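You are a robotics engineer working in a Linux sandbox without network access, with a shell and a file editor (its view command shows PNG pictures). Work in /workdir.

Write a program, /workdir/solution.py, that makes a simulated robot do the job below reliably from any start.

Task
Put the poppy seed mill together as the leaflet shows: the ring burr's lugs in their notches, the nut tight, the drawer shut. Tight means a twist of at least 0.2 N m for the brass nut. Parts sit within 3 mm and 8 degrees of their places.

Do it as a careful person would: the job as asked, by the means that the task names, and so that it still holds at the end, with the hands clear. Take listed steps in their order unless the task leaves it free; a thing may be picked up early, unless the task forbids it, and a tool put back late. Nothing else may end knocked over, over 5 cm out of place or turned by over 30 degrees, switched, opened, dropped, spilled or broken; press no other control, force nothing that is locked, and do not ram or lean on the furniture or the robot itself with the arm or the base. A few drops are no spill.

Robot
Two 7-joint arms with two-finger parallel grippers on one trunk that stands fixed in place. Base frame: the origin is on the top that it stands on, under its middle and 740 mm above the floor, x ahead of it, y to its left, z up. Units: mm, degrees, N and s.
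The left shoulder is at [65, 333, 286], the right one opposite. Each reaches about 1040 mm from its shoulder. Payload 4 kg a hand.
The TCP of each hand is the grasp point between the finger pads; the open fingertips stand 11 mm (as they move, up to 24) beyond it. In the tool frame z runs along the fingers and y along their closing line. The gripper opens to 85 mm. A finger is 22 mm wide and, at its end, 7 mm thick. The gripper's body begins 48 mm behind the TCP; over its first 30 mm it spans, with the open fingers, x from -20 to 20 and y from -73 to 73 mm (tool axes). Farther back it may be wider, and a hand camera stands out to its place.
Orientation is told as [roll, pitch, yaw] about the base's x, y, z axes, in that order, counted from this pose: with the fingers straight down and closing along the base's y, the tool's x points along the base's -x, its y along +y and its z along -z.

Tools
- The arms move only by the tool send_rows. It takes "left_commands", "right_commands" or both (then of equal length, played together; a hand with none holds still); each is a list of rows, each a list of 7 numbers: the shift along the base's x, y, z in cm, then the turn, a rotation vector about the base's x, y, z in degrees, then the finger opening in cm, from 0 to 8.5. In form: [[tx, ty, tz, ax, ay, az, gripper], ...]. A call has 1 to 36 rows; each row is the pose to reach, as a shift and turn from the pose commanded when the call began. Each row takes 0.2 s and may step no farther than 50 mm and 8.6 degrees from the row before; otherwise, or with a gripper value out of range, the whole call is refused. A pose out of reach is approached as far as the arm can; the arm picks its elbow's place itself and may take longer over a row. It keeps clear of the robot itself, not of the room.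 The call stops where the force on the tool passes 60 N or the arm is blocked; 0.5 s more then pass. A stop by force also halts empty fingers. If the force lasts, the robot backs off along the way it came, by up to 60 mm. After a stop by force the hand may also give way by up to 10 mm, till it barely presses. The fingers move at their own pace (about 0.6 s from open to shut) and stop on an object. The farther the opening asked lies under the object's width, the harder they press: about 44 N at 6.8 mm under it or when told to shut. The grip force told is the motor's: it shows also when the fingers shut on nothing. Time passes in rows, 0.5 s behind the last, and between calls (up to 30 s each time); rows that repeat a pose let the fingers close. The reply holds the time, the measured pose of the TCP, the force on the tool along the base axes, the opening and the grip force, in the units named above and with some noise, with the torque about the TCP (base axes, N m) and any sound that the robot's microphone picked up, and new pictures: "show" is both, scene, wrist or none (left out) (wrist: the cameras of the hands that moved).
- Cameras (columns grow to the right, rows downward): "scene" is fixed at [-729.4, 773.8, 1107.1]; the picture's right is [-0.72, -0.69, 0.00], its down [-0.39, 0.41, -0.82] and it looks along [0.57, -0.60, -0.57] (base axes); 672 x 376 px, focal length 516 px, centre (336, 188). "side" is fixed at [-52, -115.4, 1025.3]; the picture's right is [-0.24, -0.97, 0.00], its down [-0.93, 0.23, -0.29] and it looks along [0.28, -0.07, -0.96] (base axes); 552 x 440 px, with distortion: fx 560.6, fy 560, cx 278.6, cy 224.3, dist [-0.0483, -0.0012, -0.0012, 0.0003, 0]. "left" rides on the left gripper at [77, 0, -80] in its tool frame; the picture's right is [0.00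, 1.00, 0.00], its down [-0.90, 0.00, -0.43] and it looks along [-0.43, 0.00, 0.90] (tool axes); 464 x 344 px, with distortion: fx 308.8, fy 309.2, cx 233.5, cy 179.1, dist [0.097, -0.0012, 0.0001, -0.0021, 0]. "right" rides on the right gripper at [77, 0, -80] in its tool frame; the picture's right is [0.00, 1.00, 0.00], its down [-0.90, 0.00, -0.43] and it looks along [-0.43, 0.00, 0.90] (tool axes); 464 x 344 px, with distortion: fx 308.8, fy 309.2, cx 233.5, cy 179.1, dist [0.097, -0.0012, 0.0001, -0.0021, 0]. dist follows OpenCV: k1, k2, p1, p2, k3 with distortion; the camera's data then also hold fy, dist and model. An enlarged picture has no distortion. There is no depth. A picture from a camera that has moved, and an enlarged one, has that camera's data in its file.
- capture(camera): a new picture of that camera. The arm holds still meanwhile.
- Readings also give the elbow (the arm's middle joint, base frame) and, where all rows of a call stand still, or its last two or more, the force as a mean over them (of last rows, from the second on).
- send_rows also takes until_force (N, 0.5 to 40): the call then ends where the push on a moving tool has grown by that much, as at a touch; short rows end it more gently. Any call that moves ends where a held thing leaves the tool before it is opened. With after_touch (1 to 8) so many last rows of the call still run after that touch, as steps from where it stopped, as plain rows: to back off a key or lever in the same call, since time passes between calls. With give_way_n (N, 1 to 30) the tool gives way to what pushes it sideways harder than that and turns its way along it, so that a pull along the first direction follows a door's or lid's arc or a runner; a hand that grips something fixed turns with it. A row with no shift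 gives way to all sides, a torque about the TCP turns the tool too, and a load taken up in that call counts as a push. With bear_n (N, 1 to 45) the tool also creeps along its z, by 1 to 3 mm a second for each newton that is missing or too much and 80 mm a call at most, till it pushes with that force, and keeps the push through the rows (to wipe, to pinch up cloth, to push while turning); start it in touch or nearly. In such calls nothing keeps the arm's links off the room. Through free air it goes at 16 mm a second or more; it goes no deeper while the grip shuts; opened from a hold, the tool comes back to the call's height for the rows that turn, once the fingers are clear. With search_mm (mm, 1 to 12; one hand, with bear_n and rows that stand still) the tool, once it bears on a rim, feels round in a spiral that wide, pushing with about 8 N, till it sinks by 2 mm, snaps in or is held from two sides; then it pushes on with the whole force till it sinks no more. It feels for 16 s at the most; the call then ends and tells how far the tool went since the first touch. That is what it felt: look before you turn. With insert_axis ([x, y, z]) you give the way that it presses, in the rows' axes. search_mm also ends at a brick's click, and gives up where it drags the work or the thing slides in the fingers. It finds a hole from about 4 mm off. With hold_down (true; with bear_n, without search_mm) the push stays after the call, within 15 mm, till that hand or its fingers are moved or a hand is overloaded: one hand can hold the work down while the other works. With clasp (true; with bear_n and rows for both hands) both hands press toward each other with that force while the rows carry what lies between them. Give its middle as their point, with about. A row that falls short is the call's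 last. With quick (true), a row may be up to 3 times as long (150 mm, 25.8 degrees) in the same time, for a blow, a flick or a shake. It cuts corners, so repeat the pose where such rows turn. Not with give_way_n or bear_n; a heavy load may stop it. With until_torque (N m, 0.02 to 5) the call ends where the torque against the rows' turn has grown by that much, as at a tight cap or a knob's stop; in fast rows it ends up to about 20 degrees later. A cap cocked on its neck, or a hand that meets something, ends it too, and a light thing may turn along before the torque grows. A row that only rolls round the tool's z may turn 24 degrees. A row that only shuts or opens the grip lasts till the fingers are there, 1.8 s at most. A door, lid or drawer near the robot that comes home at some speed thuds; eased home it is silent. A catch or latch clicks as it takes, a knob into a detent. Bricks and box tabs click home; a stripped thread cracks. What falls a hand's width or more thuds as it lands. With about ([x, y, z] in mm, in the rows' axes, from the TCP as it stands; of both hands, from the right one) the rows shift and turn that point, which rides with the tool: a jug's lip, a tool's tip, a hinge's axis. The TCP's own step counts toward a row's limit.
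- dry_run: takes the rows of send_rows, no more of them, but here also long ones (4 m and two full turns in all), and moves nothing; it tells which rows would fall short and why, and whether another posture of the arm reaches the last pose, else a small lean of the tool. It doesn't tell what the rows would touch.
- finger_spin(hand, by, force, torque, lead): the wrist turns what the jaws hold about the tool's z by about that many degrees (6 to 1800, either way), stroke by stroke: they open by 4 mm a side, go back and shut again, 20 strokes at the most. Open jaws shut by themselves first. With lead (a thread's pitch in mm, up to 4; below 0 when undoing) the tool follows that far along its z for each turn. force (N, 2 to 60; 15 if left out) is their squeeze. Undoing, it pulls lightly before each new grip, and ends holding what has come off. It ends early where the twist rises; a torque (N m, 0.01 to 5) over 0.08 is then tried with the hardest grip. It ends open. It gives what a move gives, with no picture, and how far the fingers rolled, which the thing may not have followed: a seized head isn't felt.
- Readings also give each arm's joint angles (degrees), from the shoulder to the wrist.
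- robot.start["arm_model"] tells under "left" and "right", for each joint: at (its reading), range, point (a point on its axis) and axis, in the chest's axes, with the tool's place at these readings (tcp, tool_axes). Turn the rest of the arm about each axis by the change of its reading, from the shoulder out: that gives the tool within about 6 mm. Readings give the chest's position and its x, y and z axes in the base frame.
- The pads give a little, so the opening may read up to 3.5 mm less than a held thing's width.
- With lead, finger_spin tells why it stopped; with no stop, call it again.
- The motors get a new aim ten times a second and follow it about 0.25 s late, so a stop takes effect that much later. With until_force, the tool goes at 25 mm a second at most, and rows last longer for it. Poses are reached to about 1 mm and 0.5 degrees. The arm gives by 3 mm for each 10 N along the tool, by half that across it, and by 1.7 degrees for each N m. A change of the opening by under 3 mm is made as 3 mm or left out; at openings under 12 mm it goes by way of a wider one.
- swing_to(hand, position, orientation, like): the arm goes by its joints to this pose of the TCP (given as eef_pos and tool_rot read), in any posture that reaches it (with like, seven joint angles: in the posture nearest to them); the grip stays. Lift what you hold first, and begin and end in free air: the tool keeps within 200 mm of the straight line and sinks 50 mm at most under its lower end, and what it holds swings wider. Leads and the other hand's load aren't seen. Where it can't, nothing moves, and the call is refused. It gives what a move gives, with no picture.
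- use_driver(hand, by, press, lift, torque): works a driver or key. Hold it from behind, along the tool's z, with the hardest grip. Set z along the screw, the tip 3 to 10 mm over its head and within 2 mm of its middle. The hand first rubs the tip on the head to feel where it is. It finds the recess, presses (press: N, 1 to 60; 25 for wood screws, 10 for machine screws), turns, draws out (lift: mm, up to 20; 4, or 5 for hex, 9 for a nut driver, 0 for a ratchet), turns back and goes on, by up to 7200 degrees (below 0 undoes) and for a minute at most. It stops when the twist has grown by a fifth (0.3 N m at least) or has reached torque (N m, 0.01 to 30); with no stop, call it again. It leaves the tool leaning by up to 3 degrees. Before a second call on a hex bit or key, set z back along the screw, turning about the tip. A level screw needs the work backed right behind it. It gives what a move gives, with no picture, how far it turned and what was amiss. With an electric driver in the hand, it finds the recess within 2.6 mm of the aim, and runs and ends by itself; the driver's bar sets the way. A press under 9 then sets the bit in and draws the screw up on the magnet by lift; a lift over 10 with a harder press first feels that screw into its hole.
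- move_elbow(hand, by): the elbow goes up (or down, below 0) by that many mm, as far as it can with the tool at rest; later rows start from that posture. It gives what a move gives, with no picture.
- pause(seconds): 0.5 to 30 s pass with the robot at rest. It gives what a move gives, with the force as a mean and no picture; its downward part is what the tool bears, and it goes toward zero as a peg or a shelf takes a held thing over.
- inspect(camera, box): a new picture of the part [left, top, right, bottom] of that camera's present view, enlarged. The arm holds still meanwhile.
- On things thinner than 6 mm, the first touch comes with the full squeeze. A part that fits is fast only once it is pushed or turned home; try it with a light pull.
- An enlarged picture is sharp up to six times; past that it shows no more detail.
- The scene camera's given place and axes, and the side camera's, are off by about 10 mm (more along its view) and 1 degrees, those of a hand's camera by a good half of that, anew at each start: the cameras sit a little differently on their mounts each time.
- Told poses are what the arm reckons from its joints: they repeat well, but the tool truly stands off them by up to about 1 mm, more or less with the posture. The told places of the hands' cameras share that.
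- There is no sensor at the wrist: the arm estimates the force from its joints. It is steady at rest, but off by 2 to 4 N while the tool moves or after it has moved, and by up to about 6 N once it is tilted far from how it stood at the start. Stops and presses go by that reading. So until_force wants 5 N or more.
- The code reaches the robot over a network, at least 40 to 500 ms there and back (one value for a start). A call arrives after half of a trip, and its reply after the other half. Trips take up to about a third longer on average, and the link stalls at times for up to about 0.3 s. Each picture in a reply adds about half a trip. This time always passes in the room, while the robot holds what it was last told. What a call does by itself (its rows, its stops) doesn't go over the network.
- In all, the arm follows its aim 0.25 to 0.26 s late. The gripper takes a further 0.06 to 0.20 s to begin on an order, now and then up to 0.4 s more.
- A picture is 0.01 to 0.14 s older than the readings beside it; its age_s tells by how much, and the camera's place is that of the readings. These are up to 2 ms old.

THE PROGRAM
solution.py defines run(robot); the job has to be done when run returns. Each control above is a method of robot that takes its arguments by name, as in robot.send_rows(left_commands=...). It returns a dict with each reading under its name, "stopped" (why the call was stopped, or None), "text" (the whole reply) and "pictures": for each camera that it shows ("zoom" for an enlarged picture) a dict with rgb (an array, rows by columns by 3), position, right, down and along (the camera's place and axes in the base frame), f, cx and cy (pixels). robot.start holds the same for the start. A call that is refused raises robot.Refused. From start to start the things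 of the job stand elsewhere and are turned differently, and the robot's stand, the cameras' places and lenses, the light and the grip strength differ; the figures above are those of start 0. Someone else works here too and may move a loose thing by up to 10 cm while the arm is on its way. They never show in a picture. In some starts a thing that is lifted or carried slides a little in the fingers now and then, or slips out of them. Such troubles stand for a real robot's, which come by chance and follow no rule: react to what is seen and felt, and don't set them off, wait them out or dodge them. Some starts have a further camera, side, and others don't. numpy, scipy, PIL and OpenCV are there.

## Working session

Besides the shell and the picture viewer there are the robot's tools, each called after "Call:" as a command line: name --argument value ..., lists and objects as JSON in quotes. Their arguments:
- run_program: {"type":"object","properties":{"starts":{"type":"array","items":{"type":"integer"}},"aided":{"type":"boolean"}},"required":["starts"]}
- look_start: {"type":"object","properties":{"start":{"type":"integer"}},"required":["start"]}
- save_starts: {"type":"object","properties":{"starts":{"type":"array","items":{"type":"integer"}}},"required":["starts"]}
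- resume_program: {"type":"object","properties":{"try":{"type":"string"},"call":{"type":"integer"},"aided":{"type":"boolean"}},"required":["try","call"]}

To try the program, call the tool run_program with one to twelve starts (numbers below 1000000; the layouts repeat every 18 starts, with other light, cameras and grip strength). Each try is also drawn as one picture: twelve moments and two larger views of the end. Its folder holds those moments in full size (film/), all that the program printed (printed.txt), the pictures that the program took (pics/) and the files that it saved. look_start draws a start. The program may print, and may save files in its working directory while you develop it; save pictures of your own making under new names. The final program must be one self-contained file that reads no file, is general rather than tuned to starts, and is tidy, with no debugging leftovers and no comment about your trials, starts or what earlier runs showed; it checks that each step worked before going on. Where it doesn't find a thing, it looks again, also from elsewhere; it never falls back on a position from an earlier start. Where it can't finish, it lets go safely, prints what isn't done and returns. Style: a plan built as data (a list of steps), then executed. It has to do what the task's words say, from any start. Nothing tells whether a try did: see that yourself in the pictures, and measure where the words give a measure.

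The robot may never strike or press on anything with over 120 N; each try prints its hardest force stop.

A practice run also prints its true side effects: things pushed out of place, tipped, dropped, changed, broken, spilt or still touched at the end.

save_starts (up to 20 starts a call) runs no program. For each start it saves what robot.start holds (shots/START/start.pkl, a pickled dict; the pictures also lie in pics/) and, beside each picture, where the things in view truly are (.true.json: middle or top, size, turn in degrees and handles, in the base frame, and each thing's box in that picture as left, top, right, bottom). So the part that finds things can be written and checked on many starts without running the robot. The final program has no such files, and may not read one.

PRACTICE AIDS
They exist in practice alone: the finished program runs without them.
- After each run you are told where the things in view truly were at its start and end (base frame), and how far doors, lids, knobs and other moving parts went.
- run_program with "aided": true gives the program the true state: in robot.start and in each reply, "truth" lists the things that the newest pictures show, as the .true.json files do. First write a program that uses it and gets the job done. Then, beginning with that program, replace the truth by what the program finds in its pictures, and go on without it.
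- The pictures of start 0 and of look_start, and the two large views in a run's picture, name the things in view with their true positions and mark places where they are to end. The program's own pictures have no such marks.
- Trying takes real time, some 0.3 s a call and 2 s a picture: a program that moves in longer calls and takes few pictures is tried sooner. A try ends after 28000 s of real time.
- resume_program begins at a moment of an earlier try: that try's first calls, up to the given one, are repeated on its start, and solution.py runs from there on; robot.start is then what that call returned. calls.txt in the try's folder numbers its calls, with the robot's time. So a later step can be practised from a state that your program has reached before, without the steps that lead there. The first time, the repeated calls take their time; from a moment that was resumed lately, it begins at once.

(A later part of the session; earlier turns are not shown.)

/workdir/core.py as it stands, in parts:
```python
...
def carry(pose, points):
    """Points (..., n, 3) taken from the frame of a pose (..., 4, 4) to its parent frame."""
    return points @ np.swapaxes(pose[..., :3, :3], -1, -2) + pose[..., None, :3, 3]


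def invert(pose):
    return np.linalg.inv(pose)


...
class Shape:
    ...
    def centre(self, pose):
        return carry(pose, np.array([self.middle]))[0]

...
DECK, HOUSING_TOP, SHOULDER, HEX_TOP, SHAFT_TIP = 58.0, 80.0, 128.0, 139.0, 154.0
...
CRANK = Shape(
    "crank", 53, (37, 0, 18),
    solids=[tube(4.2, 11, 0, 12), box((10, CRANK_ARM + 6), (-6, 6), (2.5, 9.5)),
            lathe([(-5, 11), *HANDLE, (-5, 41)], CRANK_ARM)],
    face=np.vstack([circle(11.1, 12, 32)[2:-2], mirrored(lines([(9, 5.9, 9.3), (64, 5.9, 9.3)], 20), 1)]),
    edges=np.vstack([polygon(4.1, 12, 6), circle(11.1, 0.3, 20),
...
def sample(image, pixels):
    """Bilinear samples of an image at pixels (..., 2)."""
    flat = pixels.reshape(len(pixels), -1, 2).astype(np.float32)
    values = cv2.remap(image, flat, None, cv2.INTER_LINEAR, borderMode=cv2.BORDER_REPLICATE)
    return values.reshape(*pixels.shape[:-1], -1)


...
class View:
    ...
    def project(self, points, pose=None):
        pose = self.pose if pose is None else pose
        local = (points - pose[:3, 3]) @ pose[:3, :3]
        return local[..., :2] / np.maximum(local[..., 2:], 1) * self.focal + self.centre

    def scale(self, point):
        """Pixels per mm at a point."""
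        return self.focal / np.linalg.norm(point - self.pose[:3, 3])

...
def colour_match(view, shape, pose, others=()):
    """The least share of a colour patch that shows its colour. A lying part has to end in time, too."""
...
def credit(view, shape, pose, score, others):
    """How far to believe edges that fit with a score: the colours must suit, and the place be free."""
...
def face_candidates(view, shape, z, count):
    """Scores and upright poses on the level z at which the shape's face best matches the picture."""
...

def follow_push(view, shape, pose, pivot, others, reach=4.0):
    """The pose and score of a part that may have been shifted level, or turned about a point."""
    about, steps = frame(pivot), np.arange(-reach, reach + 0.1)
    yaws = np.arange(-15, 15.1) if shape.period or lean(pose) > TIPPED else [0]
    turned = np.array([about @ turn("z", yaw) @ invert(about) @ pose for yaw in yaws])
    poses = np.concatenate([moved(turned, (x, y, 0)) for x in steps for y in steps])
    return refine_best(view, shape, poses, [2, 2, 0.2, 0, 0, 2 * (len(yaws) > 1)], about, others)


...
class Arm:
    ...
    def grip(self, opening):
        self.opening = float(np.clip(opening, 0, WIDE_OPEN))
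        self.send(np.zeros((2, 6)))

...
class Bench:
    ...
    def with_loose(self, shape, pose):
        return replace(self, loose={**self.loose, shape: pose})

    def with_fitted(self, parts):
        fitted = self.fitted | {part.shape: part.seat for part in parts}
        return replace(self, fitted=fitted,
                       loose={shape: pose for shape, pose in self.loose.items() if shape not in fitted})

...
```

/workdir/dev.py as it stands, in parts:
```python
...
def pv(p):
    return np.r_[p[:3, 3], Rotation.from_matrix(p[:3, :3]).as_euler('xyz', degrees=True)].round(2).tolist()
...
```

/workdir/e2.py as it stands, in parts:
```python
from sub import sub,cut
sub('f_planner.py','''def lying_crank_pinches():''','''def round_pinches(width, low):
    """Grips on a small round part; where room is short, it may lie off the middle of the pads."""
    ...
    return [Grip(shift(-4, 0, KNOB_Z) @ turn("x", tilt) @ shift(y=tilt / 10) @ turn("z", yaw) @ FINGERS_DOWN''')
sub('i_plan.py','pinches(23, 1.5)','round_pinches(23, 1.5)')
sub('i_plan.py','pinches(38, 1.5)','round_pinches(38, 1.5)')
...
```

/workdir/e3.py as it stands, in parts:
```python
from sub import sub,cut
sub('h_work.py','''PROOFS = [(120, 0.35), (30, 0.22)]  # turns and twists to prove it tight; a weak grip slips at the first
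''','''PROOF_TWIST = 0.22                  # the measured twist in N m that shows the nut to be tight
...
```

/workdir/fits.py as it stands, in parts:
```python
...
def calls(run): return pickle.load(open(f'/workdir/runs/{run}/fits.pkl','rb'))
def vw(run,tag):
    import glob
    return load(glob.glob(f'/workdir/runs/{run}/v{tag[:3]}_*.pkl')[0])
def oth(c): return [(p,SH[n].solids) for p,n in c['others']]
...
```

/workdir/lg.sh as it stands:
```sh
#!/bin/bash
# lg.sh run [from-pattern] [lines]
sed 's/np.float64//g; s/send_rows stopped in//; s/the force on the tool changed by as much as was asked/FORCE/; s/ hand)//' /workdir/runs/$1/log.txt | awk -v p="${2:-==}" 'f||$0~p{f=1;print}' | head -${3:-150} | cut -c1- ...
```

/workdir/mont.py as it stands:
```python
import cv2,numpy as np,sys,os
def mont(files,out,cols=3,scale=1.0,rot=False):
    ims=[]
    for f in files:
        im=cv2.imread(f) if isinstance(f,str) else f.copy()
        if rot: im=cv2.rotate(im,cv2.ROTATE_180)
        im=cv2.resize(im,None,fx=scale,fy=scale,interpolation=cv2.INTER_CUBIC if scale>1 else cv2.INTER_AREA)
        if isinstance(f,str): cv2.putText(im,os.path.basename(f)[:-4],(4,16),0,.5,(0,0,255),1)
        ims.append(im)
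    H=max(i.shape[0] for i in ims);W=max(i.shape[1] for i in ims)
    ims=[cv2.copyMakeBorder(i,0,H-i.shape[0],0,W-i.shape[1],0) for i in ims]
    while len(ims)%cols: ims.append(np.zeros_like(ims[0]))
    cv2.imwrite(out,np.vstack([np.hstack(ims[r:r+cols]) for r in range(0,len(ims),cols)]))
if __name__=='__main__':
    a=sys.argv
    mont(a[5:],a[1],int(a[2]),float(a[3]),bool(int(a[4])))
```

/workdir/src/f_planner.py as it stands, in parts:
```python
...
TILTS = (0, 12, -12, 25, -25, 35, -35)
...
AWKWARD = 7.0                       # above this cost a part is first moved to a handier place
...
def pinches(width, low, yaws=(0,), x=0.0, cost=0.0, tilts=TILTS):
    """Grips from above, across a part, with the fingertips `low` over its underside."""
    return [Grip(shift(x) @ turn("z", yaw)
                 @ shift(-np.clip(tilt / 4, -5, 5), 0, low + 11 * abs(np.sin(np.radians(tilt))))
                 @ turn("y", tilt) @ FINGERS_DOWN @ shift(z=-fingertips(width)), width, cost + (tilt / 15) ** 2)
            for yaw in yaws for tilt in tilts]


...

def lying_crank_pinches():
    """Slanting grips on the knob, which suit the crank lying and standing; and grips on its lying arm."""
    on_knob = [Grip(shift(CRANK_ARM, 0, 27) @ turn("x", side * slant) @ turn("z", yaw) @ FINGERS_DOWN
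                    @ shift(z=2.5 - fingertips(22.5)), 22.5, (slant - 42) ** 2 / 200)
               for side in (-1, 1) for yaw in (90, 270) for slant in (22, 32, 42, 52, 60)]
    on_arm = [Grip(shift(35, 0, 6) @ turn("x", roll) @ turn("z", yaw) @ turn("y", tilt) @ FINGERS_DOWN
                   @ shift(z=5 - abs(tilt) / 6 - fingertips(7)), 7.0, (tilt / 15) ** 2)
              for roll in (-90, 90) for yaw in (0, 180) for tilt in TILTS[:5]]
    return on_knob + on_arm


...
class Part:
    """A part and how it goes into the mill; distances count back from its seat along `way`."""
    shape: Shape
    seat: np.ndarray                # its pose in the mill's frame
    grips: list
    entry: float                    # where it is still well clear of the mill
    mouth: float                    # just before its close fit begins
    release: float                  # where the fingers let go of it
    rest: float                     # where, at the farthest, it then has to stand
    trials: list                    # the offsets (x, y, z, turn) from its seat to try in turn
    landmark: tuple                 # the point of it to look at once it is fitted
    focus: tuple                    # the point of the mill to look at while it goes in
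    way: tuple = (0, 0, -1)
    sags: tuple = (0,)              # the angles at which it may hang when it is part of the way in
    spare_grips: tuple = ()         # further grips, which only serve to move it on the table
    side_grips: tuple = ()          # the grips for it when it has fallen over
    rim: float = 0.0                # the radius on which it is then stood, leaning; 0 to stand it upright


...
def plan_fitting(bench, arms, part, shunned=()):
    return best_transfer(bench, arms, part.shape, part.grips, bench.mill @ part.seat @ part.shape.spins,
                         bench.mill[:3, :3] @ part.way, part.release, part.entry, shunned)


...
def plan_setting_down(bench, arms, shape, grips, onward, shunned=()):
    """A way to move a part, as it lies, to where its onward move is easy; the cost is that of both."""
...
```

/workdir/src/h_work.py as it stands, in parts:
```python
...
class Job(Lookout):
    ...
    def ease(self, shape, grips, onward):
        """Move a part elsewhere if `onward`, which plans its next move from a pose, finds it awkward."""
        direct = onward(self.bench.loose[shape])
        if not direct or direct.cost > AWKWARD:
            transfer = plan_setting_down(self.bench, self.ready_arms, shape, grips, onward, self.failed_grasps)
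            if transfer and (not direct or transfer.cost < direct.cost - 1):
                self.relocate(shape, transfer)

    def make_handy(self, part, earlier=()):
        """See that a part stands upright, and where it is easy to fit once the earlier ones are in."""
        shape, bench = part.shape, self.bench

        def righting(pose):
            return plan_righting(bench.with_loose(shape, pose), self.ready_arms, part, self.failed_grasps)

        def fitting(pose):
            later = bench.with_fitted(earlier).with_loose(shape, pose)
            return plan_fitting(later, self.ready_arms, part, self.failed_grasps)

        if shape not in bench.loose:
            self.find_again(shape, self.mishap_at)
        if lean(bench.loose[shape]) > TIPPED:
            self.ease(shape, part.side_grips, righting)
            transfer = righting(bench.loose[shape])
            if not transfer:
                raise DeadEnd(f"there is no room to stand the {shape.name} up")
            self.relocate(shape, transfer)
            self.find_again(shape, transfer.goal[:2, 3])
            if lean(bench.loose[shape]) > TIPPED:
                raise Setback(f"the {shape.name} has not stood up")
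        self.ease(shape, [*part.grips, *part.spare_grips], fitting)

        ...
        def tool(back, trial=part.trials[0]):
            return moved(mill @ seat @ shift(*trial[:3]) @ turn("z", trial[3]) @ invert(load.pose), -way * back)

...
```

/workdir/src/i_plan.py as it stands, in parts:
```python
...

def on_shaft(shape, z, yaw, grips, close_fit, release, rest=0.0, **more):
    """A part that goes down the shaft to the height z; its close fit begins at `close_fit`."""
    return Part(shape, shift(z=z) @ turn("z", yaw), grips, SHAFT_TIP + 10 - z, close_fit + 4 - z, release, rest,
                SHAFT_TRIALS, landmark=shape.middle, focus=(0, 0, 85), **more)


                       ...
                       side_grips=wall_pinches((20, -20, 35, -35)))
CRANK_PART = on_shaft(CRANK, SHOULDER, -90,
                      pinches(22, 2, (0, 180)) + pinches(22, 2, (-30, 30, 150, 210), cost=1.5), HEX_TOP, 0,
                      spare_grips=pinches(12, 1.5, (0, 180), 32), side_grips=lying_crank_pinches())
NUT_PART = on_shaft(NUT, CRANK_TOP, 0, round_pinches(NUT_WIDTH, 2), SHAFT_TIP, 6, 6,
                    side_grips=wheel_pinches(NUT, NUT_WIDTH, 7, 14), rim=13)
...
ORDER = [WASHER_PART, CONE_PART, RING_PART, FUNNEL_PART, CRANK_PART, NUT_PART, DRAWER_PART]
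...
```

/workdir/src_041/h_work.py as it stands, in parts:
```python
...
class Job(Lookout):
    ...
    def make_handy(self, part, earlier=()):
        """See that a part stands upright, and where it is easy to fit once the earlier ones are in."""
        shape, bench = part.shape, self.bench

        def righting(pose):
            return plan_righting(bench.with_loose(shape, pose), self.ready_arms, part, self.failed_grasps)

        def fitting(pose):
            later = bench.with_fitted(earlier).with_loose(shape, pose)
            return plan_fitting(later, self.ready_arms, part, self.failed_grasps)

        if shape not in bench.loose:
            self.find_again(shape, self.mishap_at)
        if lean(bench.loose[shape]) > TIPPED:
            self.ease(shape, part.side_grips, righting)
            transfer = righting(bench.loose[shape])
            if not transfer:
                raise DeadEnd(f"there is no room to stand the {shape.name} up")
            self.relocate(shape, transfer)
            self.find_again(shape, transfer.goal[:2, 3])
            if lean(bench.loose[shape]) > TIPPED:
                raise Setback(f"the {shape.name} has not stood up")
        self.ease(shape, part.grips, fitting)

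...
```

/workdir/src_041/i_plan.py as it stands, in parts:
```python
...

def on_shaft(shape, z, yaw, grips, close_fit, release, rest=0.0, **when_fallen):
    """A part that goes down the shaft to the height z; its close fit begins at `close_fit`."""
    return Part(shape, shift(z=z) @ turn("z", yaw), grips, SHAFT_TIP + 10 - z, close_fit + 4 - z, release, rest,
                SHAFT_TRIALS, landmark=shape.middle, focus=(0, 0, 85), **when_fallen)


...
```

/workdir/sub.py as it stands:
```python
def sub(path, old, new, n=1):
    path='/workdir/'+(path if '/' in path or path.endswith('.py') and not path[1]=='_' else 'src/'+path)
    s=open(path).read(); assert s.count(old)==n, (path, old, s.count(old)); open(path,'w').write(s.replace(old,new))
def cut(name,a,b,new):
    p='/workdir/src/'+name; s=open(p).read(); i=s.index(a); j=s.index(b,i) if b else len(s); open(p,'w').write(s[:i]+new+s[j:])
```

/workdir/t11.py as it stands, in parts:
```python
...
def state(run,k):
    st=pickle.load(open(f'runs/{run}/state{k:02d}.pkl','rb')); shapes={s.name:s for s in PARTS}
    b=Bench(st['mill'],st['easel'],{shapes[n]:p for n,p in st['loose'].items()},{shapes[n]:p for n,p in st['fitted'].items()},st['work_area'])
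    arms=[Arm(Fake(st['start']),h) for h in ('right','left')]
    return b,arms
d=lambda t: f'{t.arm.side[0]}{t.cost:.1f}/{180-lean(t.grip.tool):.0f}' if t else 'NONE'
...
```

```bash
cd /workdir && cat > ed.py <<'E'
from sub import sub,cut
sub('f_planner.py','''    spare_grips: tuple = ()         # further grips, which only serve to move it on the table
''','')
sub('h_work.py','self.ease(shape, [*part.grips, *part.spare_grips], fitting)','self.ease(shape, part.grips, fitting)')
sub('i_plan.py','rest=0.0, **more)','rest=0.0, **when_fallen)')
sub('i_plan.py','focus=(0, 0, 85), **more)','focus=(0, 0, 85), **when_fallen)')
cut('i_plan.py','CRANK_PART = ','NUT_PART = ','''CRANK_PART = on_shaft(CRANK, SHOULDER, -90, crank_pinches(), HEX_TOP, 0, side_grips=lying_crank_pinches())
''')
sub('f_planner.py','''def lying_crank_pinches():''','''def crank_pinches():
    """Grips on the crank's flat arm; on its round hub, it can swing down under its own weight."""
    return (pinches(12, 1.5, (0,), 24, tilts=TILTS[:5]) + pinches(12, 1.5, (180,), 24, 0.5, TILTS[:5])
            + pinches(22, 2, (0, 180), cost=5) + pinches(22, 2, (-30, 30, 150, 210), cost=6.5))


def lying_crank_pinches():''')
E
python3 ed.py && ./b.sh 044_start418 9 && cat > t28.py <<'E'
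from t11 import *
import glob
for run in sorted(glob.glob('runs/044*')+glob.glob('runs/041*'),key=lambda r:int(r[-3:])%18):
    run=run[5:]
    if run[:3]=='044' and int(run[-3:])>413: continue
    b,arms=state(run,3)
    def fitting(pose): return plan_fitting(b.with_fitted(ORDER[:4]).with_loose(CRANK,pose),arms,CRANK_PART)
    t=fitting(b.loose[CRANK]); m=(not t or t.cost>AWKWARD) and plan_setting_down(b,arms,CRANK,CRANK_PART.grips,fitting)
    print(int(run[-3:])%18,d(t),t and (t.grip.width,round(t.grip.tool[0,0])),m and d(m))
E
python3 t28.py
```

```text
resume call 204
0 l4.5/0 (12, 1) False
1 l0.6/0 (12, -1) False
2 r0.6/0 (12, -1) False
3 l1.3/0 (12, 1) False
4 l0.9/0 (12, -1) False
5 r0.1/0 (12, -1) False
6 l4.6/25 (12, 1) False
7 l0.5/0 (12, -1) False
8 r0.2/0 (12, -1) False
9 l1.2/0 (12, -1) False
10 r7.9/25 (12, 1) l8.4/25
11 r1.3/12 (12, -1) False
12 l0.9/0 (12, -1) False
13 l1.8/12 (12, 1) False
14 l1.8/0 (12, -1) False
15 l1.2/0 (12, -1) False
16 l5.1/12 (12, 1) False
17 l3.8/12 (12, 1) False
```

Call:
resume_program --try "044_start418" --call 204

```text
start 418: the program ran to its end; ended at 1042 s after 235 calls; force stops 0; side effects: none; picture: runs/045_start418/film.png
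truly, at the start (base frame, mm): thrust washer middle [205.0, -295.0, 4.0], turned -94.0 degrees; cone burr middle [214.0, -231.0, 13.0], turned 33.0 degrees; ring burr middle [345.0, -290.0, 17.0], turned 102.0 degrees; brass funnel middle [316.0, 23.0, 20.0], turned 62.0 degrees; crank middle [26.0, -121.0, 21.0], turned 139.0 degrees; seed drawer middle [123.0, 47.0, 19.0], turned -20.0 degrees; brass nut middle [193.0, -343.0, 7.0], turned 73.0 degrees; leaflet middle [532.0, -164.0, 133.0], turned -91.0 degrees
truly, at the end (base frame, mm): thrust washer middle [320.0, -145.0, 62.0], turned -85.0 degrees; cone burr middle [320.0, -145.0, 79.0], turned 45.0 degrees; ring burr middle [320.0, -146.0, 75.0], turned 92.0 degrees; brass funnel middle [320.0, -145.0, 102.0], turned 31.0 degrees; crank middle [320.0, -183.0, 148.0], turned -91.0 degrees; seed drawer middle [300.0, -145.0, 27.0], turned -90.0 degrees; brass nut middle [320.0, -145.0, 147.0], turned 65.0 degrees; gingerbread wall middle [314.0, 705.0, 40.0], turned -90.0 degrees; leaflet middle [534.0, 465.0, 133.0], turned -90.0 degrees; iced cake board middle [270.0, 465.0, 11.0], turned -90.0 degrees; biscuit rack middle [335.0, 705.0, 10.0], turned -90.0 degrees; gingerbread roof middle [165.0, 672.0, 10.0], turned -90.0 degrees
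#436 t1024 The mill is put together.
```

```bash
cd /workdir && ./lg.sh 045_start418 '==' 24; python3 fits.py 045_start418 3 0.55 001 002 003 004 005 007
```

```text
== #205 t447 put the crank on the shaft's hexagon cpu 1
take #205 t447 crank left cost 0.4 lean 0
  detect 000_l seed drawer None
  detect 000_l crank ([56.7, -149.7, -0.0, 138.8], 0.65)
  detect 001_l crank ([58.7, -150.8, 0.0, 139.5], 0.46)
  push 001_l crank [0.3, -0.6, -0.0] 0.81
  push 002_l crank [-0.0, -0.3, -6.4] 0.62
  slide 003_l crank [0.3, -0.0, 0.0, -0.0, 0.0, 0.1] 0.74 w 12.0
  taken #218 t470 w 12.0 22.6 in hand [0.3, -0.1, -0.2, 0.1, -0.1, -6.4]
  slide 004_l crank [-0.1, 0.3, -0.0, -0.0, 0.0, 0.0] 0.72 w 12.0
  feel #222 t478 left [0.9, -0.7, 0.7] part [-0.8, 0.6, 163.2, 0.0, -0.2, -90.1] F [-1.1, 0.2, 0.3]
  feel #226 t482 left [0.6, -0.4, 0.8] part [-0.5, 0.4, 142.1, 0.0, -0.1, -90.1] F [0.9, -0.7, -0.4]
  slide 005_l crank [-0.4, 0.1, 0.0, -0.0, 0.0, 0.0] 0.63 w 12.0
  mill 006_l [-0.1, -0.3, -0.0, 0.0, 0.0, -0.1]
  feel #231 t487 left [-0.0, -0.3, -2.8] part [-0.2, 0.0, 127.8, -0.2, 0.1, -90.0] F [-0.9, 3.6, 5.6]
  mill 007_l [0.1, -0.1, 0.0, 0.0, 0.0, -0.0]
  along 007_l crank [0.1, -0.1, 128.9, 0.0, 2.4, -89.6] 0.9
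== #237 t494 put the nut on the thread cpu 9
take #237 t494 brass nut left cost 0.7 lean 12
  detect 008_l brass nut ([193.1, -344.8, 0.0, 0.0], 0.95)
  detect 009_l brass nut ([193.5, -344.2, 0.0, 0.0], 0.86)
  push 010_l brass nut [-0.2, -0.2, 0.0] 0.89
  slide 011_l brass nut [-0.3, -0.1, 0.0, 0.0, -0.0, 0.0] 0.9 w 27.3
  taken #250 t518 w 27.3 23.0 in hand [0.6, 0.0, 0.7, -0.1, 0.2, -0.4]
```

View /workdir/v/a.png

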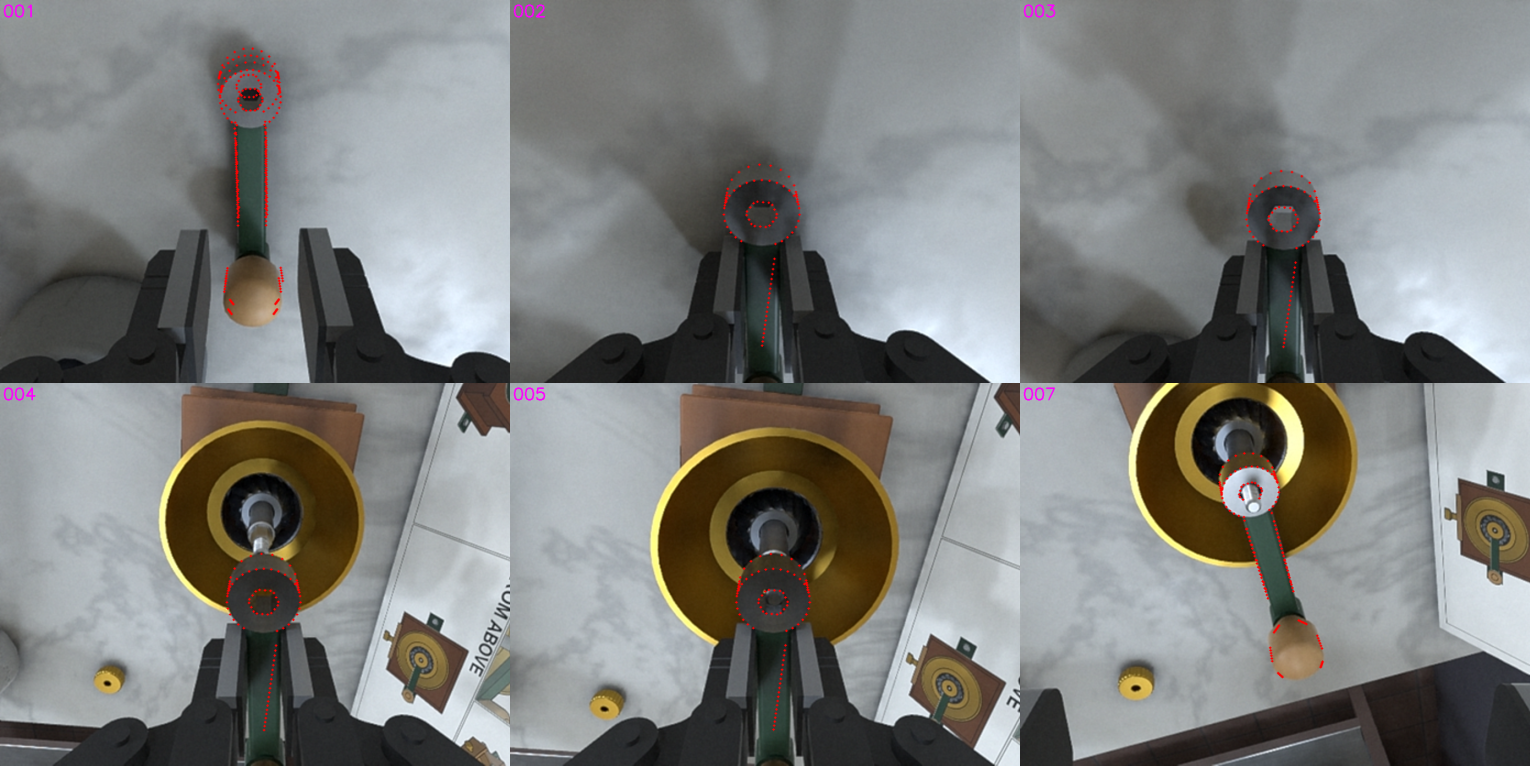

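```bash
cd /workdir && cat > t30.py <<'E'
from fits import *
run='044_start418'; C=calls(run)
true=[c for c in C if c['view'][:3]=='069' and c['fn']=='detect' and c['shape']=='crank'][0]['result'][0]
ims=[]
for c in C:
    if c['fn']=='detect' and c['shape']=='crank' and c['view'][:3] in ('056','057','058','060','064','070','071','076'):
        v=vw(run,c['view']); o=oth(c)
        if c['view'][:3]=='076': true=[k for k in C if k['view'][:3]=='076' and k['fn']=='follow_push'][0]['result'][0]
        p,s=follow_push(v,CRANK,true,CRANK.centre(true),o)
        cols=[round(colour_match(v,replace(CRANK,colours=[k]),p,o),2) for k in CRANK.colours]
        hue=[sample(v.hues,v.project(carry(p,k[1][:,:3]))).mean(0).round(2).tolist() for k in CRANK.colours]
        cand=[(round(sc,2),np.round(pv(invert(p)@q))[[0,1,5]].tolist()) for sc,q in face_candidates(v,CRANK,0,6) if np.linalg.norm((q-p)[:3,3])<15]
        print(c['view'],round(s,2),cols,np.round(hue,2).tolist(),round(credit(v,CRANK,p,s,o),2),cand)
        im=np.clip(v.rgb,0,255).astype(np.uint8)[:,:,::-1]; m=v.project(CRANK.centre(p)[None])[0]; r=int(62*v.scale(CRANK.centre(p)))
        im=cv2.getRectSubPix(im,(2*r,2*r),tuple(map(float,m))); ims.append(cv2.resize(im,(350,350),interpolation=cv2.INTER_CUBIC))
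mont(ims,'v/a.png',4,1)
E
python3 t30.py
```

```text
056_l 0.89 [np.float64(1.0), np.float64(1.0), np.float64(0.12)] [[-0.25, 0.14, 4.3], [0.02, 0.02, 4.98], [-0.14, 0.15, 4.38]] 0.0 [(0.76, [-0.0, -0.0, 1.0])]
057_l 0.9 [np.float64(1.0), np.float64(1.0), np.float64(0.0)] [[-0.25, 0.14, 4.42], [0.01, 0.01, 5.14], [-0.16, 0.14, 4.45]] 0.0 [(0.78, [-0.0, -1.0, 1.0])]
058_l 0.86 [np.float64(1.0), np.float64(1.0), np.float64(0.0)] [[-0.25, 0.14, 4.38], [0.01, 0.01, 5.08], [-0.21, 0.14, 4.36]] 0.0 [(0.73, [-2.0, 1.0, -2.0])]
060_l 0.86 [np.float64(1.0), 0.0, np.float64(0.0)] [[-0.26, 0.17, 4.26], [-0.09, 0.08, 4.6], [-0.26, 0.18, 4.11]] 0.0 []
064_l 0.73 [np.float64(1.0), np.float64(1.0), np.float64(0.0)] [[-0.21, 0.09, 4.52], [-0.01, -0.03, 5.35], [-0.07, 0.05, 4.74]] 0.0 [(0.6, [-0.0, 6.0, -10.0]), (0.81, [-2.0, -2.0, 2.0])]
070_r 0.76 [np.float64(1.0), np.float64(1.0), np.float64(0.0)] [[-0.3, 0.16, 4.03], [0.0, -0.02, 4.87], [-0.18, 0.09, 4.14]] 0.0 [(0.78, [1.0, -0.0, 2.0])]
071_r 0.76 [np.float64(1.0), np.float64(1.0), np.float64(0.0)] [[-0.29, 0.16, 4.07], [0.0, -0.02, 4.91], [-0.19, 0.1, 4.14]] 0.0 [(0.41, [1.0, 7.0, -13.0]), (0.77, [1.0, -1.0, 3.0])]
076_r 0.74 [np.float64(1.0), np.float64(1.0), np.float64(0.0)] [[-0.3, 0.14, 4.19], [-0.01, -0.03, 4.68], [-0.26, 0.13, 4.24]] 0.0 [(0.75, [1.0, 0.0, -1.0]), (0.63, [-2.0, 3.0, -5.0])]
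```

View /workdir/v/a.png

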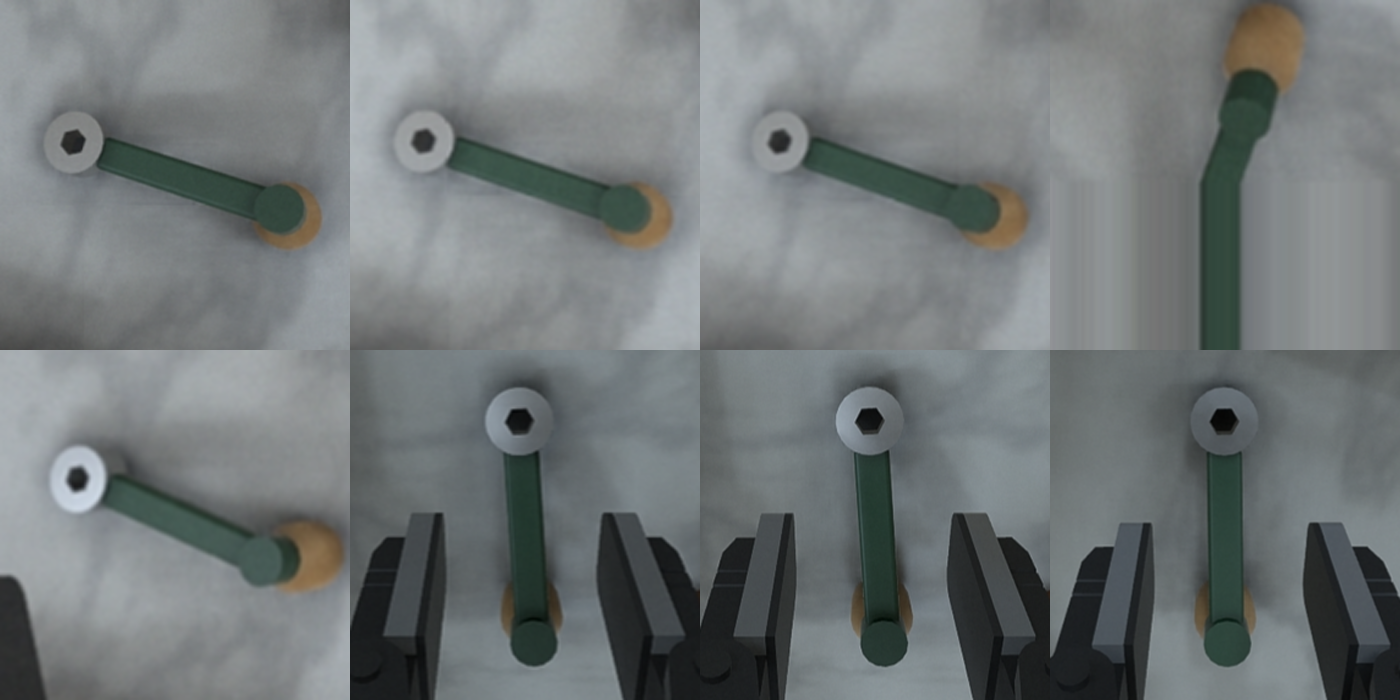

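```bash
cd /workdir && wc -l src/*.py && cat src/a_geometry.py src/b_shapes.py
```

```text
  152 src/a_geometry.py
  169 src/b_shapes.py
  420 src/c_vision.py
  169 src/d_arm.py
   91 src/e_world.py
  292 src/f_planner.py
  209 src/g_job.py
  322 src/h_work.py
   70 src/i_plan.py
 1894 total
"""Put the poppy seed mill together as its leaflet shows.

The hand cameras survey the table and are calibrated on the bare mill. PLAN (at the end of the
file) lists the leaflet's steps. For each part a planner picks an arm and a grasp that are clear of
everything, the part is measured on the table and again in the fingers, it is fitted with guarded
moves, and its seat is checked in a picture. Units are mm, degrees and N; poses are 4 x 4 matrices.
"""
from contextlib import suppress
from dataclasses import dataclass, field, replace
from functools import cached_property
from itertools import chain
from typing import Callable

import cv2
import numpy as np
from scipy.spatial import ConvexHull
from scipy.spatial.transform import Rotation


class Setback(Exception):
    """A step did not work out; it may be tried again."""


class DeadEnd(Setback):
    """A step did not work out, and trying again would not help."""


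# ---------------------------------------------------------------------------------- geometry

UP = np.array([0.0, 0.0, 1.0])


def frame(position=(0, 0, 0), rotation=np.eye(3)):
    pose = np.eye(4)
    pose[:3, :3], pose[:3, 3] = rotation, position
    return pose


def shift(x=0.0, y=0.0, z=0.0):
    return frame((x, y, z))


def turn(axis, degrees):
    return frame(rotation=Rotation.from_euler(axis, degrees, degrees=True).as_matrix())


def nudge(vector):
    """The pose given by a shift and a rotation vector."""
    return frame(vector[:3], Rotation.from_rotvec(vector[3:], degrees=True).as_matrix())


def moved(pose, offset):
    """The pose, or poses, shifted along the base axes."""
    result = np.array(pose)
    result[..., :3, 3] += offset
    return result


def carry(pose, points):
    """Points (..., n, 3) taken from the frame of a pose (..., 4, 4) to its parent frame."""
    return points @ np.swapaxes(pose[..., :3, :3], -1, -2) + pose[..., None, :3, 3]


def invert(pose):
    return np.linalg.inv(pose)


def heading(pose):
    return np.degrees(np.arctan2(pose[1, 0] - pose[0, 1], pose[0, 0] + pose[1, 1]))


def lean(pose):
    return np.degrees(np.arccos(np.clip(pose[2, 2], -1, 1)))


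def unit(vectors):
    return vectors / np.maximum(np.linalg.norm(vectors, axis=-1, keepdims=True), 1e-9)


FINGERS_DOWN = turn("y", 180)


class Solid:
    """A convex solid bounded by planes, or a convex (r, z) outline swept about an upright axis."""

    def __init__(self, normals, offsets, axis_x=None):
        self.normals, self.offsets, self.axis_x = np.array(normals), np.array(offsets), axis_x

    def distance(self, points):
        if self.axis_x is not None:
            radius = np.hypot(points[..., 0] - self.axis_x, points[..., 1])
            points = np.stack([radius, points[..., 2]], -1)
        gaps = points @ self.normals.T - self.offsets
        return np.linalg.norm(np.maximum(gaps, 0), axis=-1) + np.minimum(gaps.max(-1), 0)


def box(x, y, z):
    low, high = np.sort([x, y, z], axis=1).T
    return Solid(np.vstack([np.eye(3), -np.eye(3)]), np.r_[high, -low])


def lathe(outline, axis_x=0.0):
    """The outline's (r, z) corners run anticlockwise."""
    corners = np.array(outline, float)
    normals = unit((np.roll(corners, -1, 0) - corners)[:, ::-1] * [1, -1])
    return Solid(normals, (normals * corners).sum(1), axis_x)


def tube(inner, outer, bottom, top, axis_x=0.0):
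    return lathe([(inner, bottom), (outer, bottom), (outer, top), (inner, top)], axis_x)


def rod(radius, bottom, top, axis_x=0.0):
    return tube(-radius, radius, bottom, top, axis_x)


def distance_to(bodies, points):
    """Signed distance from points to the nearest of the bodies, each a (pose, solids) pair."""
    nearest = np.full(points.shape[:-1], np.inf)
    for pose, solids in bodies:
        local = (points - pose[:3, 3]) @ pose[:3, :3]
        for solid in solids:
            nearest = np.minimum(nearest, solid.distance(local))
    return nearest


def circle(radius, z, count=40, x=0.0, y=0.0):
    """Edge samples: rows of a point and its tangent."""
    angle = (np.arange(count) + 0.5) * 2 * np.pi / count
    cos, sin, zero = np.cos(angle), np.sin(angle), np.zeros(count)
    return np.c_[x + radius * cos, y + radius * sin, zero + z, -sin, cos, zero]


def lines(corners, count=8, closed=False):
    """Edge samples along a chain of corners, keeping off the corners themselves."""
    corners = np.array(corners, float)
    ends = np.roll(corners, -1, 0) if closed else corners[1:]
    share = np.linspace(0.15, 0.85, count)[:, None]
    return np.vstack([np.c_[a + share * (b - a), np.tile(unit(b - a), (count, 1))]
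                      for a, b in zip(corners, ends)])


def rectangle(x, y, z, count=8):
    return lines([(x[0], y[0], z), (x[1], y[0], z), (x[1], y[1], z), (x[0], y[1], z)], count, True)


def mirrored(edges, axis):
    """The edge samples together with their mirror image in x (0) or y (1)."""
    flip = np.ones(6)
    flip[[axis, axis + 3]] = -1
    return np.vstack([edges, edges * flip])


# ------------------------------------------------------------------------ the mill and its parts

@dataclass(eq=False)
class Shape:
    """A thing in its own frame: z up from its underside."""
    name: str
    size: float                     # radius about `middle` that takes in all of it
    middle: tuple
    solids: list
    face: np.ndarray                # edge samples of one level face, by which it is searched for
    edges: np.ndarray               # its other edge samples
    colours: list                   # (colour, edge samples on a patch that shows it)
    flanks: list = field(default_factory=list)   # round sides: (r, z) below, (r, z) above, axis x
    period: float = 0.0             # the turn about z that leaves it alike; 0 if it is round
    face_period: float = 0.0        # the same for its face alone
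    rests: list = field(default_factory=list)    # the poses in which it can lie on its side
    cores: list = field(default_factory=list)    # (colour, samples that show it from any side)

    def outline(self, eye):
        """All edge samples, with the flanks as they show from the eye."""
        samples = [self.face, self.edges]
        for below, above, x in self.flanks:
            reach = np.hypot(eye[0] - x, eye[1])
            radius = below[0] + (above[0] - below[0]) * (eye[2] - below[1]) / (above[1] - below[1])
            if reach > 0.15 * abs(eye[2] - above[1]) + abs(radius):
                for side in (-1, 1):
                    angle = np.arctan2(eye[1], eye[0] - x) + side * np.arccos(radius / reach)
                    samples.append(lines([(x + r * np.cos(angle), r * np.sin(angle), z)
                                          for r, z in (below, above)], 6))
        return np.vstack(samples)

    def lying(self, rest):
        """A stand-in whose face is what shows from above when it lies in a rest pose."""
        edges = self.outline(carry(invert(rest), 1e4 * UP[None])[0])
        points, tangents = carry(rest, edges[:, :3]), edges[:, 3:] @ rest[:3, :3].T
        above = points[:, None] + np.geomspace(0.8, 110, 50)[:, None] * UP
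        shown = (distance_to([(rest, self.solids)], above).min(1) > -0.5) & (np.abs(tangents[:, 2]) < 0.9)
        return replace(self, face=np.c_[points, unit(tangents * [1, 1, 0])][shown],
                       middle=(0, 0, 0), face_period=360)

    @cached_property
    def points(self):
        """A few points on its surface that together span it."""
        return np.vstack([self.outline((0, 1e4, 0)), *[patch for _, patch in self.colours]])[::3, :3]

    @property
    def spins(self):
        """The turns about its z that leave it alike."""
        return np.array([turn("z", yaw) for yaw in np.arange(0, 360, self.period or 15)])

    def centre(self, pose):
        return carry(pose, np.array([self.middle]))[0]

    def turned_like(self, pose, model):
        """The pose that looks the same as this one and is turned most like the model."""
        yaw = heading(invert(pose) @ model)
        return pose @ turn("z", self.period * round(yaw / self.period) if self.period else yaw)


def notched(edges):
    return edges[np.abs(edges[:, 0]) > 6]


def polygon(apothem, z, sides):
    angle = (np.arange(sides) + 0.5) * 2 * np.pi / sides
    radius = apothem / np.cos(np.pi / sides)
    return lines(np.c_[radius * np.cos(angle), radius * np.sin(angle), np.full(sides, z)], 3, True)


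# The mill's x runs from its drawer opening to its back; the notches and bolts lie along its y.
DECK, HOUSING_TOP, SHOULDER, HEX_TOP, SHAFT_TIP = 58.0, 80.0, 128.0, 139.0, 154.0
CRANK_TOP, THREAD_START = 140.0, 146.0
SILL, OPENING_X, LEDGE_X = 8.0, -50.0, -54.0

MILL = Shape(
    "mill", 100, (0, 0, 70),
    solids=[box((OPENING_X, 54), (-54, 54), (0, DECK)), box((LEDGE_X, 60), (-60, 60), (0, SILL)),
            box((-12, 12), (-82, 82), (0, 5)), tube(29, 38, DECK, HOUSING_TOP),
            rod(6, DECK, SHOULDER), rod(4.6, SHOULDER, HEX_TOP), rod(3, HEX_TOP, SHAFT_TIP)],
    face=notched(np.vstack([circle(38, HOUSING_TOP, 56), circle(29.1, HOUSING_TOP, 48)])),
    edges=np.vstack(
        [rectangle((-50.1, 53.8), (-53.9, 53.9), DECK - 1.2, 10), circle(6, SHOULDER - 0.2, 16),
         circle(2, SHAFT_TIP, 8), circle(37.9, DECK + 0.4),
         mirrored(lines([(-12, 59, 2.3), (-12, 82, 2.3), (12, 82, 2.3), (12, 59, 2.3)], 6), 1),
         mirrored(mirrored(lines([(4.3, 29, HOUSING_TOP), (4.3, 38, HOUSING_TOP)], 3), 0), 1)]
        + [circle(3.5, DECK + 0.5, 10, 16.5 * np.cos(a), 16.5 * np.sin(a))
           for a in np.radians(np.arange(0, 360, 60))]),
    colours=[("green", notched(circle(33.5, HOUSING_TOP))),
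             ("wood", rectangle((-45, 45), (-45, 45), DECK))],
    flanks=[((6, 90), (6, SHOULDER), 0), ((3, HEX_TOP + 1), (3, SHAFT_TIP - 1), 0)], period=180)

WASHER = Shape(
    "thrust washer", 13, (0, 0, 4), solids=[tube(6.4, 11.5, 0, 8)],
    face=np.vstack([circle(11.4, 7.8), circle(6.5, 7.8, 28)]), edges=circle(11.5, 0.5, 24),
    colours=[("white", circle(9, 8)), ("table", circle(17, 0))], flanks=[((11.5, 0), (11.5, 8), 0)],
    rests=[shift(-4, 0, 11.5) @ turn("y", 90)], cores=[("white", circle(2, 4, 12, -9))])

CONE = Shape(
    "cone burr", 24, (0, 0, 13),
    solids=[tube(6.4, 19.2, 0, 9), lathe([(6.4, 9), (19.2, 9), (11, 26), (6.4, 26)])],
    face=np.vstack([circle(10.8, 26), circle(6.6, 26, 32)]),
    edges=np.vstack([circle(19.2, 0.8, 24), circle(6.6, 0, 24)]),
    colours=[("steel", circle(8.7, 26)), ("dim", circle(15.5, 16)), ("dark", circle(4, 26, 12))],
    flanks=[((19.2, 0), (19.2, 8), 0), ((19.2, 9), (11, 26), 0)],
    rests=[shift(-7, 0, 21.2) @ turn("y", 115.8)], cores=[("dim", circle(14, 0, 16))])

RING = Shape(
    "ring burr", 37, (0, 0, 17),
    solids=[tube(21.4, 28.5, 0, 34), box((28, 35.4), (-3.2, 3.2), (13.5, 20.5)),
            box((-35.4, -28), (-3.2, 3.2), (13.5, 20.5))],
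    face=np.vstack([circle(28.3, 33.5, 48), circle(21.5, 33.5, 48)]),
    edges=np.vstack([circle(28.5, 0.5, 24), mirrored(np.vstack([
        lines([(29, -3.2, 20.2), (35.3, -3.2, 20.2), (35.3, 3.2, 20.2), (29, 3.2, 20.2)], 5),
        lines([(35.3, -3.2, 20), (35.3, -3.2, 13), (35.3, 3.2, 13), (35.3, 3.2, 20)], 3)]), 0)]),
    colours=[("steel", circle(24.8, 34))], flanks=[((28.5, 1), (28.5, 33), 0)], period=180)

FUNNEL = Shape(
    "brass funnel", 52, (0, 0, 20),
    solids=[tube(29, 33.2, 0, 13), tube(21.6, 33, 10, 12.8),
            lathe([(29.2, 12.8), (32.5, 12.8), (47, 40), (44.5, 40)])],
    face=np.vstack([circle(47, 40, 56), circle(44.5, 40, 56)]),
    edges=np.vstack([circle(29.2, 12.8), circle(21.6, 11.8), circle(33.2, 0.4)]),
    colours=[("brass", circle(38, 28.5)), ("brass", circle(45.7, 40))],
    flanks=[((33.2, 0), (33.2, 13), 0), ((32.5, 12.8), (47, 40), 0)],
    rests=[shift(-19, 0, 31.4) @ turn("y", 71)], cores=[("brass", circle(27, 12, 16))])

CRANK_ARM = 75.0
HANDLE = [(5.5, 11), (10.9, 20), (11.4, 32), (9, 37), (4.5, 41)]     # the outline of its wooden knob
CRANK = Shape(
    "crank", 53, (37, 0, 18),
    solids=[tube(4.2, 11, 0, 12), box((10, CRANK_ARM + 6), (-6, 6), (2.5, 9.5)),
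            lathe([(-5, 11), *HANDLE, (-5, 41)], CRANK_ARM)],
    face=np.vstack([circle(11.1, 12, 32)[2:-2], mirrored(lines([(9, 5.9, 9.3), (64, 5.9, 9.3)], 20), 1)]),
    edges=np.vstack([polygon(4.1, 12, 6), circle(11.1, 0.3, 20),
                     mirrored(lines([(9, 5.9, 2.7), (64, 5.9, 2.7)], 10), 1)]),
    colours=[("green", lines([(10, 0, 9.5), (58, 0, 9.5)])), ("steel", circle(8, 12, 16)),
             ("wood", circle(4, 40.5, 8, CRANK_ARM))],
    flanks=[((11.1, 0), (11.1, 12), 0), *[(*pair, CRANK_ARM) for pair in zip(HANDLE, HANDLE[1:])]],
    period=360, face_period=360,
    rests=[shift(-37, 18 * side, 11) @ turn("y", 2.6) @ turn("x", 81 * side) for side in (-1, 1)],
    cores=[("green", lines([(14, 0, 6), (62, 0, 6)])), ("wood", circle(4, 27, 8, CRANK_ARM))])

NUT = Shape(
    "brass nut", 16, (0, 0, 7), solids=[tube(3.2, 13, 3, 14), tube(3.2, 7.8, 0, 3)],
    face=np.vstack([circle(12.3, 14), circle(3.7, 14, 24)]),
    edges=np.vstack([circle(13.2, 3.5, 24), circle(7.8, 0, 24)]),
    colours=[("brass", circle(9.5, 14)), ("brass", circle(6, 14, 16))],
    flanks=[((13.5, 3), (13.5, 14), 0), ((7.9, 0), (7.9, 3), 0)],
    rests=[shift(-7, 0, 13.3) @ turn("y", 90)], cores=[("brass", circle(4, 8, 12, -9))])

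# The drawer's x runs from the back of its front plate to its rear wall; its knob is at -x.
DRAWER_LENGTH, KNOB_END, KNOB_Z = 88.0, -28.0, 19.5
DRAWER = Shape(
    "seed drawer", 70, (30, 0, 18),
    solids=[box((-8, 0), (-36, 36), (0, 37)), box((0, 88), (-29, 29), (0, 4)),
            box((0, 88), (25, 29), (0, 35)), box((0, 88), (-29, -25), (0, 35)),
            box((84, 88), (-29, 29), (0, 35)), box((KNOB_END, -19), (-7.5, 7.5), (12, 27))],
    face=np.vstack([lines([(0, -29, 34.9), (88.1, -29, 34.9), (88.1, 29, 34.9), (0, 29, 34.9)], 14),
                    lines([(0, -25.1, 34.9), (84.2, -25.1, 34.9), (84.2, 25.1, 34.9), (0, 25.1, 34.9)], 12),
                    lines([(-7.9, -40, 36.6), (-7.9, 40, 36.6)], 14),
                    lines([(0, -40, 36.6), (0, 40, 36.6)], 14)]),
    edges=mirrored(np.vstack([
        lines([(0, 29, 0.6), (88, 29, 0.6), (88, 29, 35)], 6),
        lines([(-7.9, 35.8, 0.6), (-7.9, 35.8, 36.6), (0, 35.8, 36.6), (0, 35.8, 0.6)], 4),
        lines([(-7.9, 0, 0.6), (-7.9, 35.8, 0.6)], 4), lines([(88, 0, 0.6), (88, 29, 0.6)], 4)]), 1),
    colours=[("brass", circle(2.5, 28, 8, -23.5)),
             ("wood", rectangle((-4, 86), (-27, 27), 35))], period=360, face_period=360)
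```

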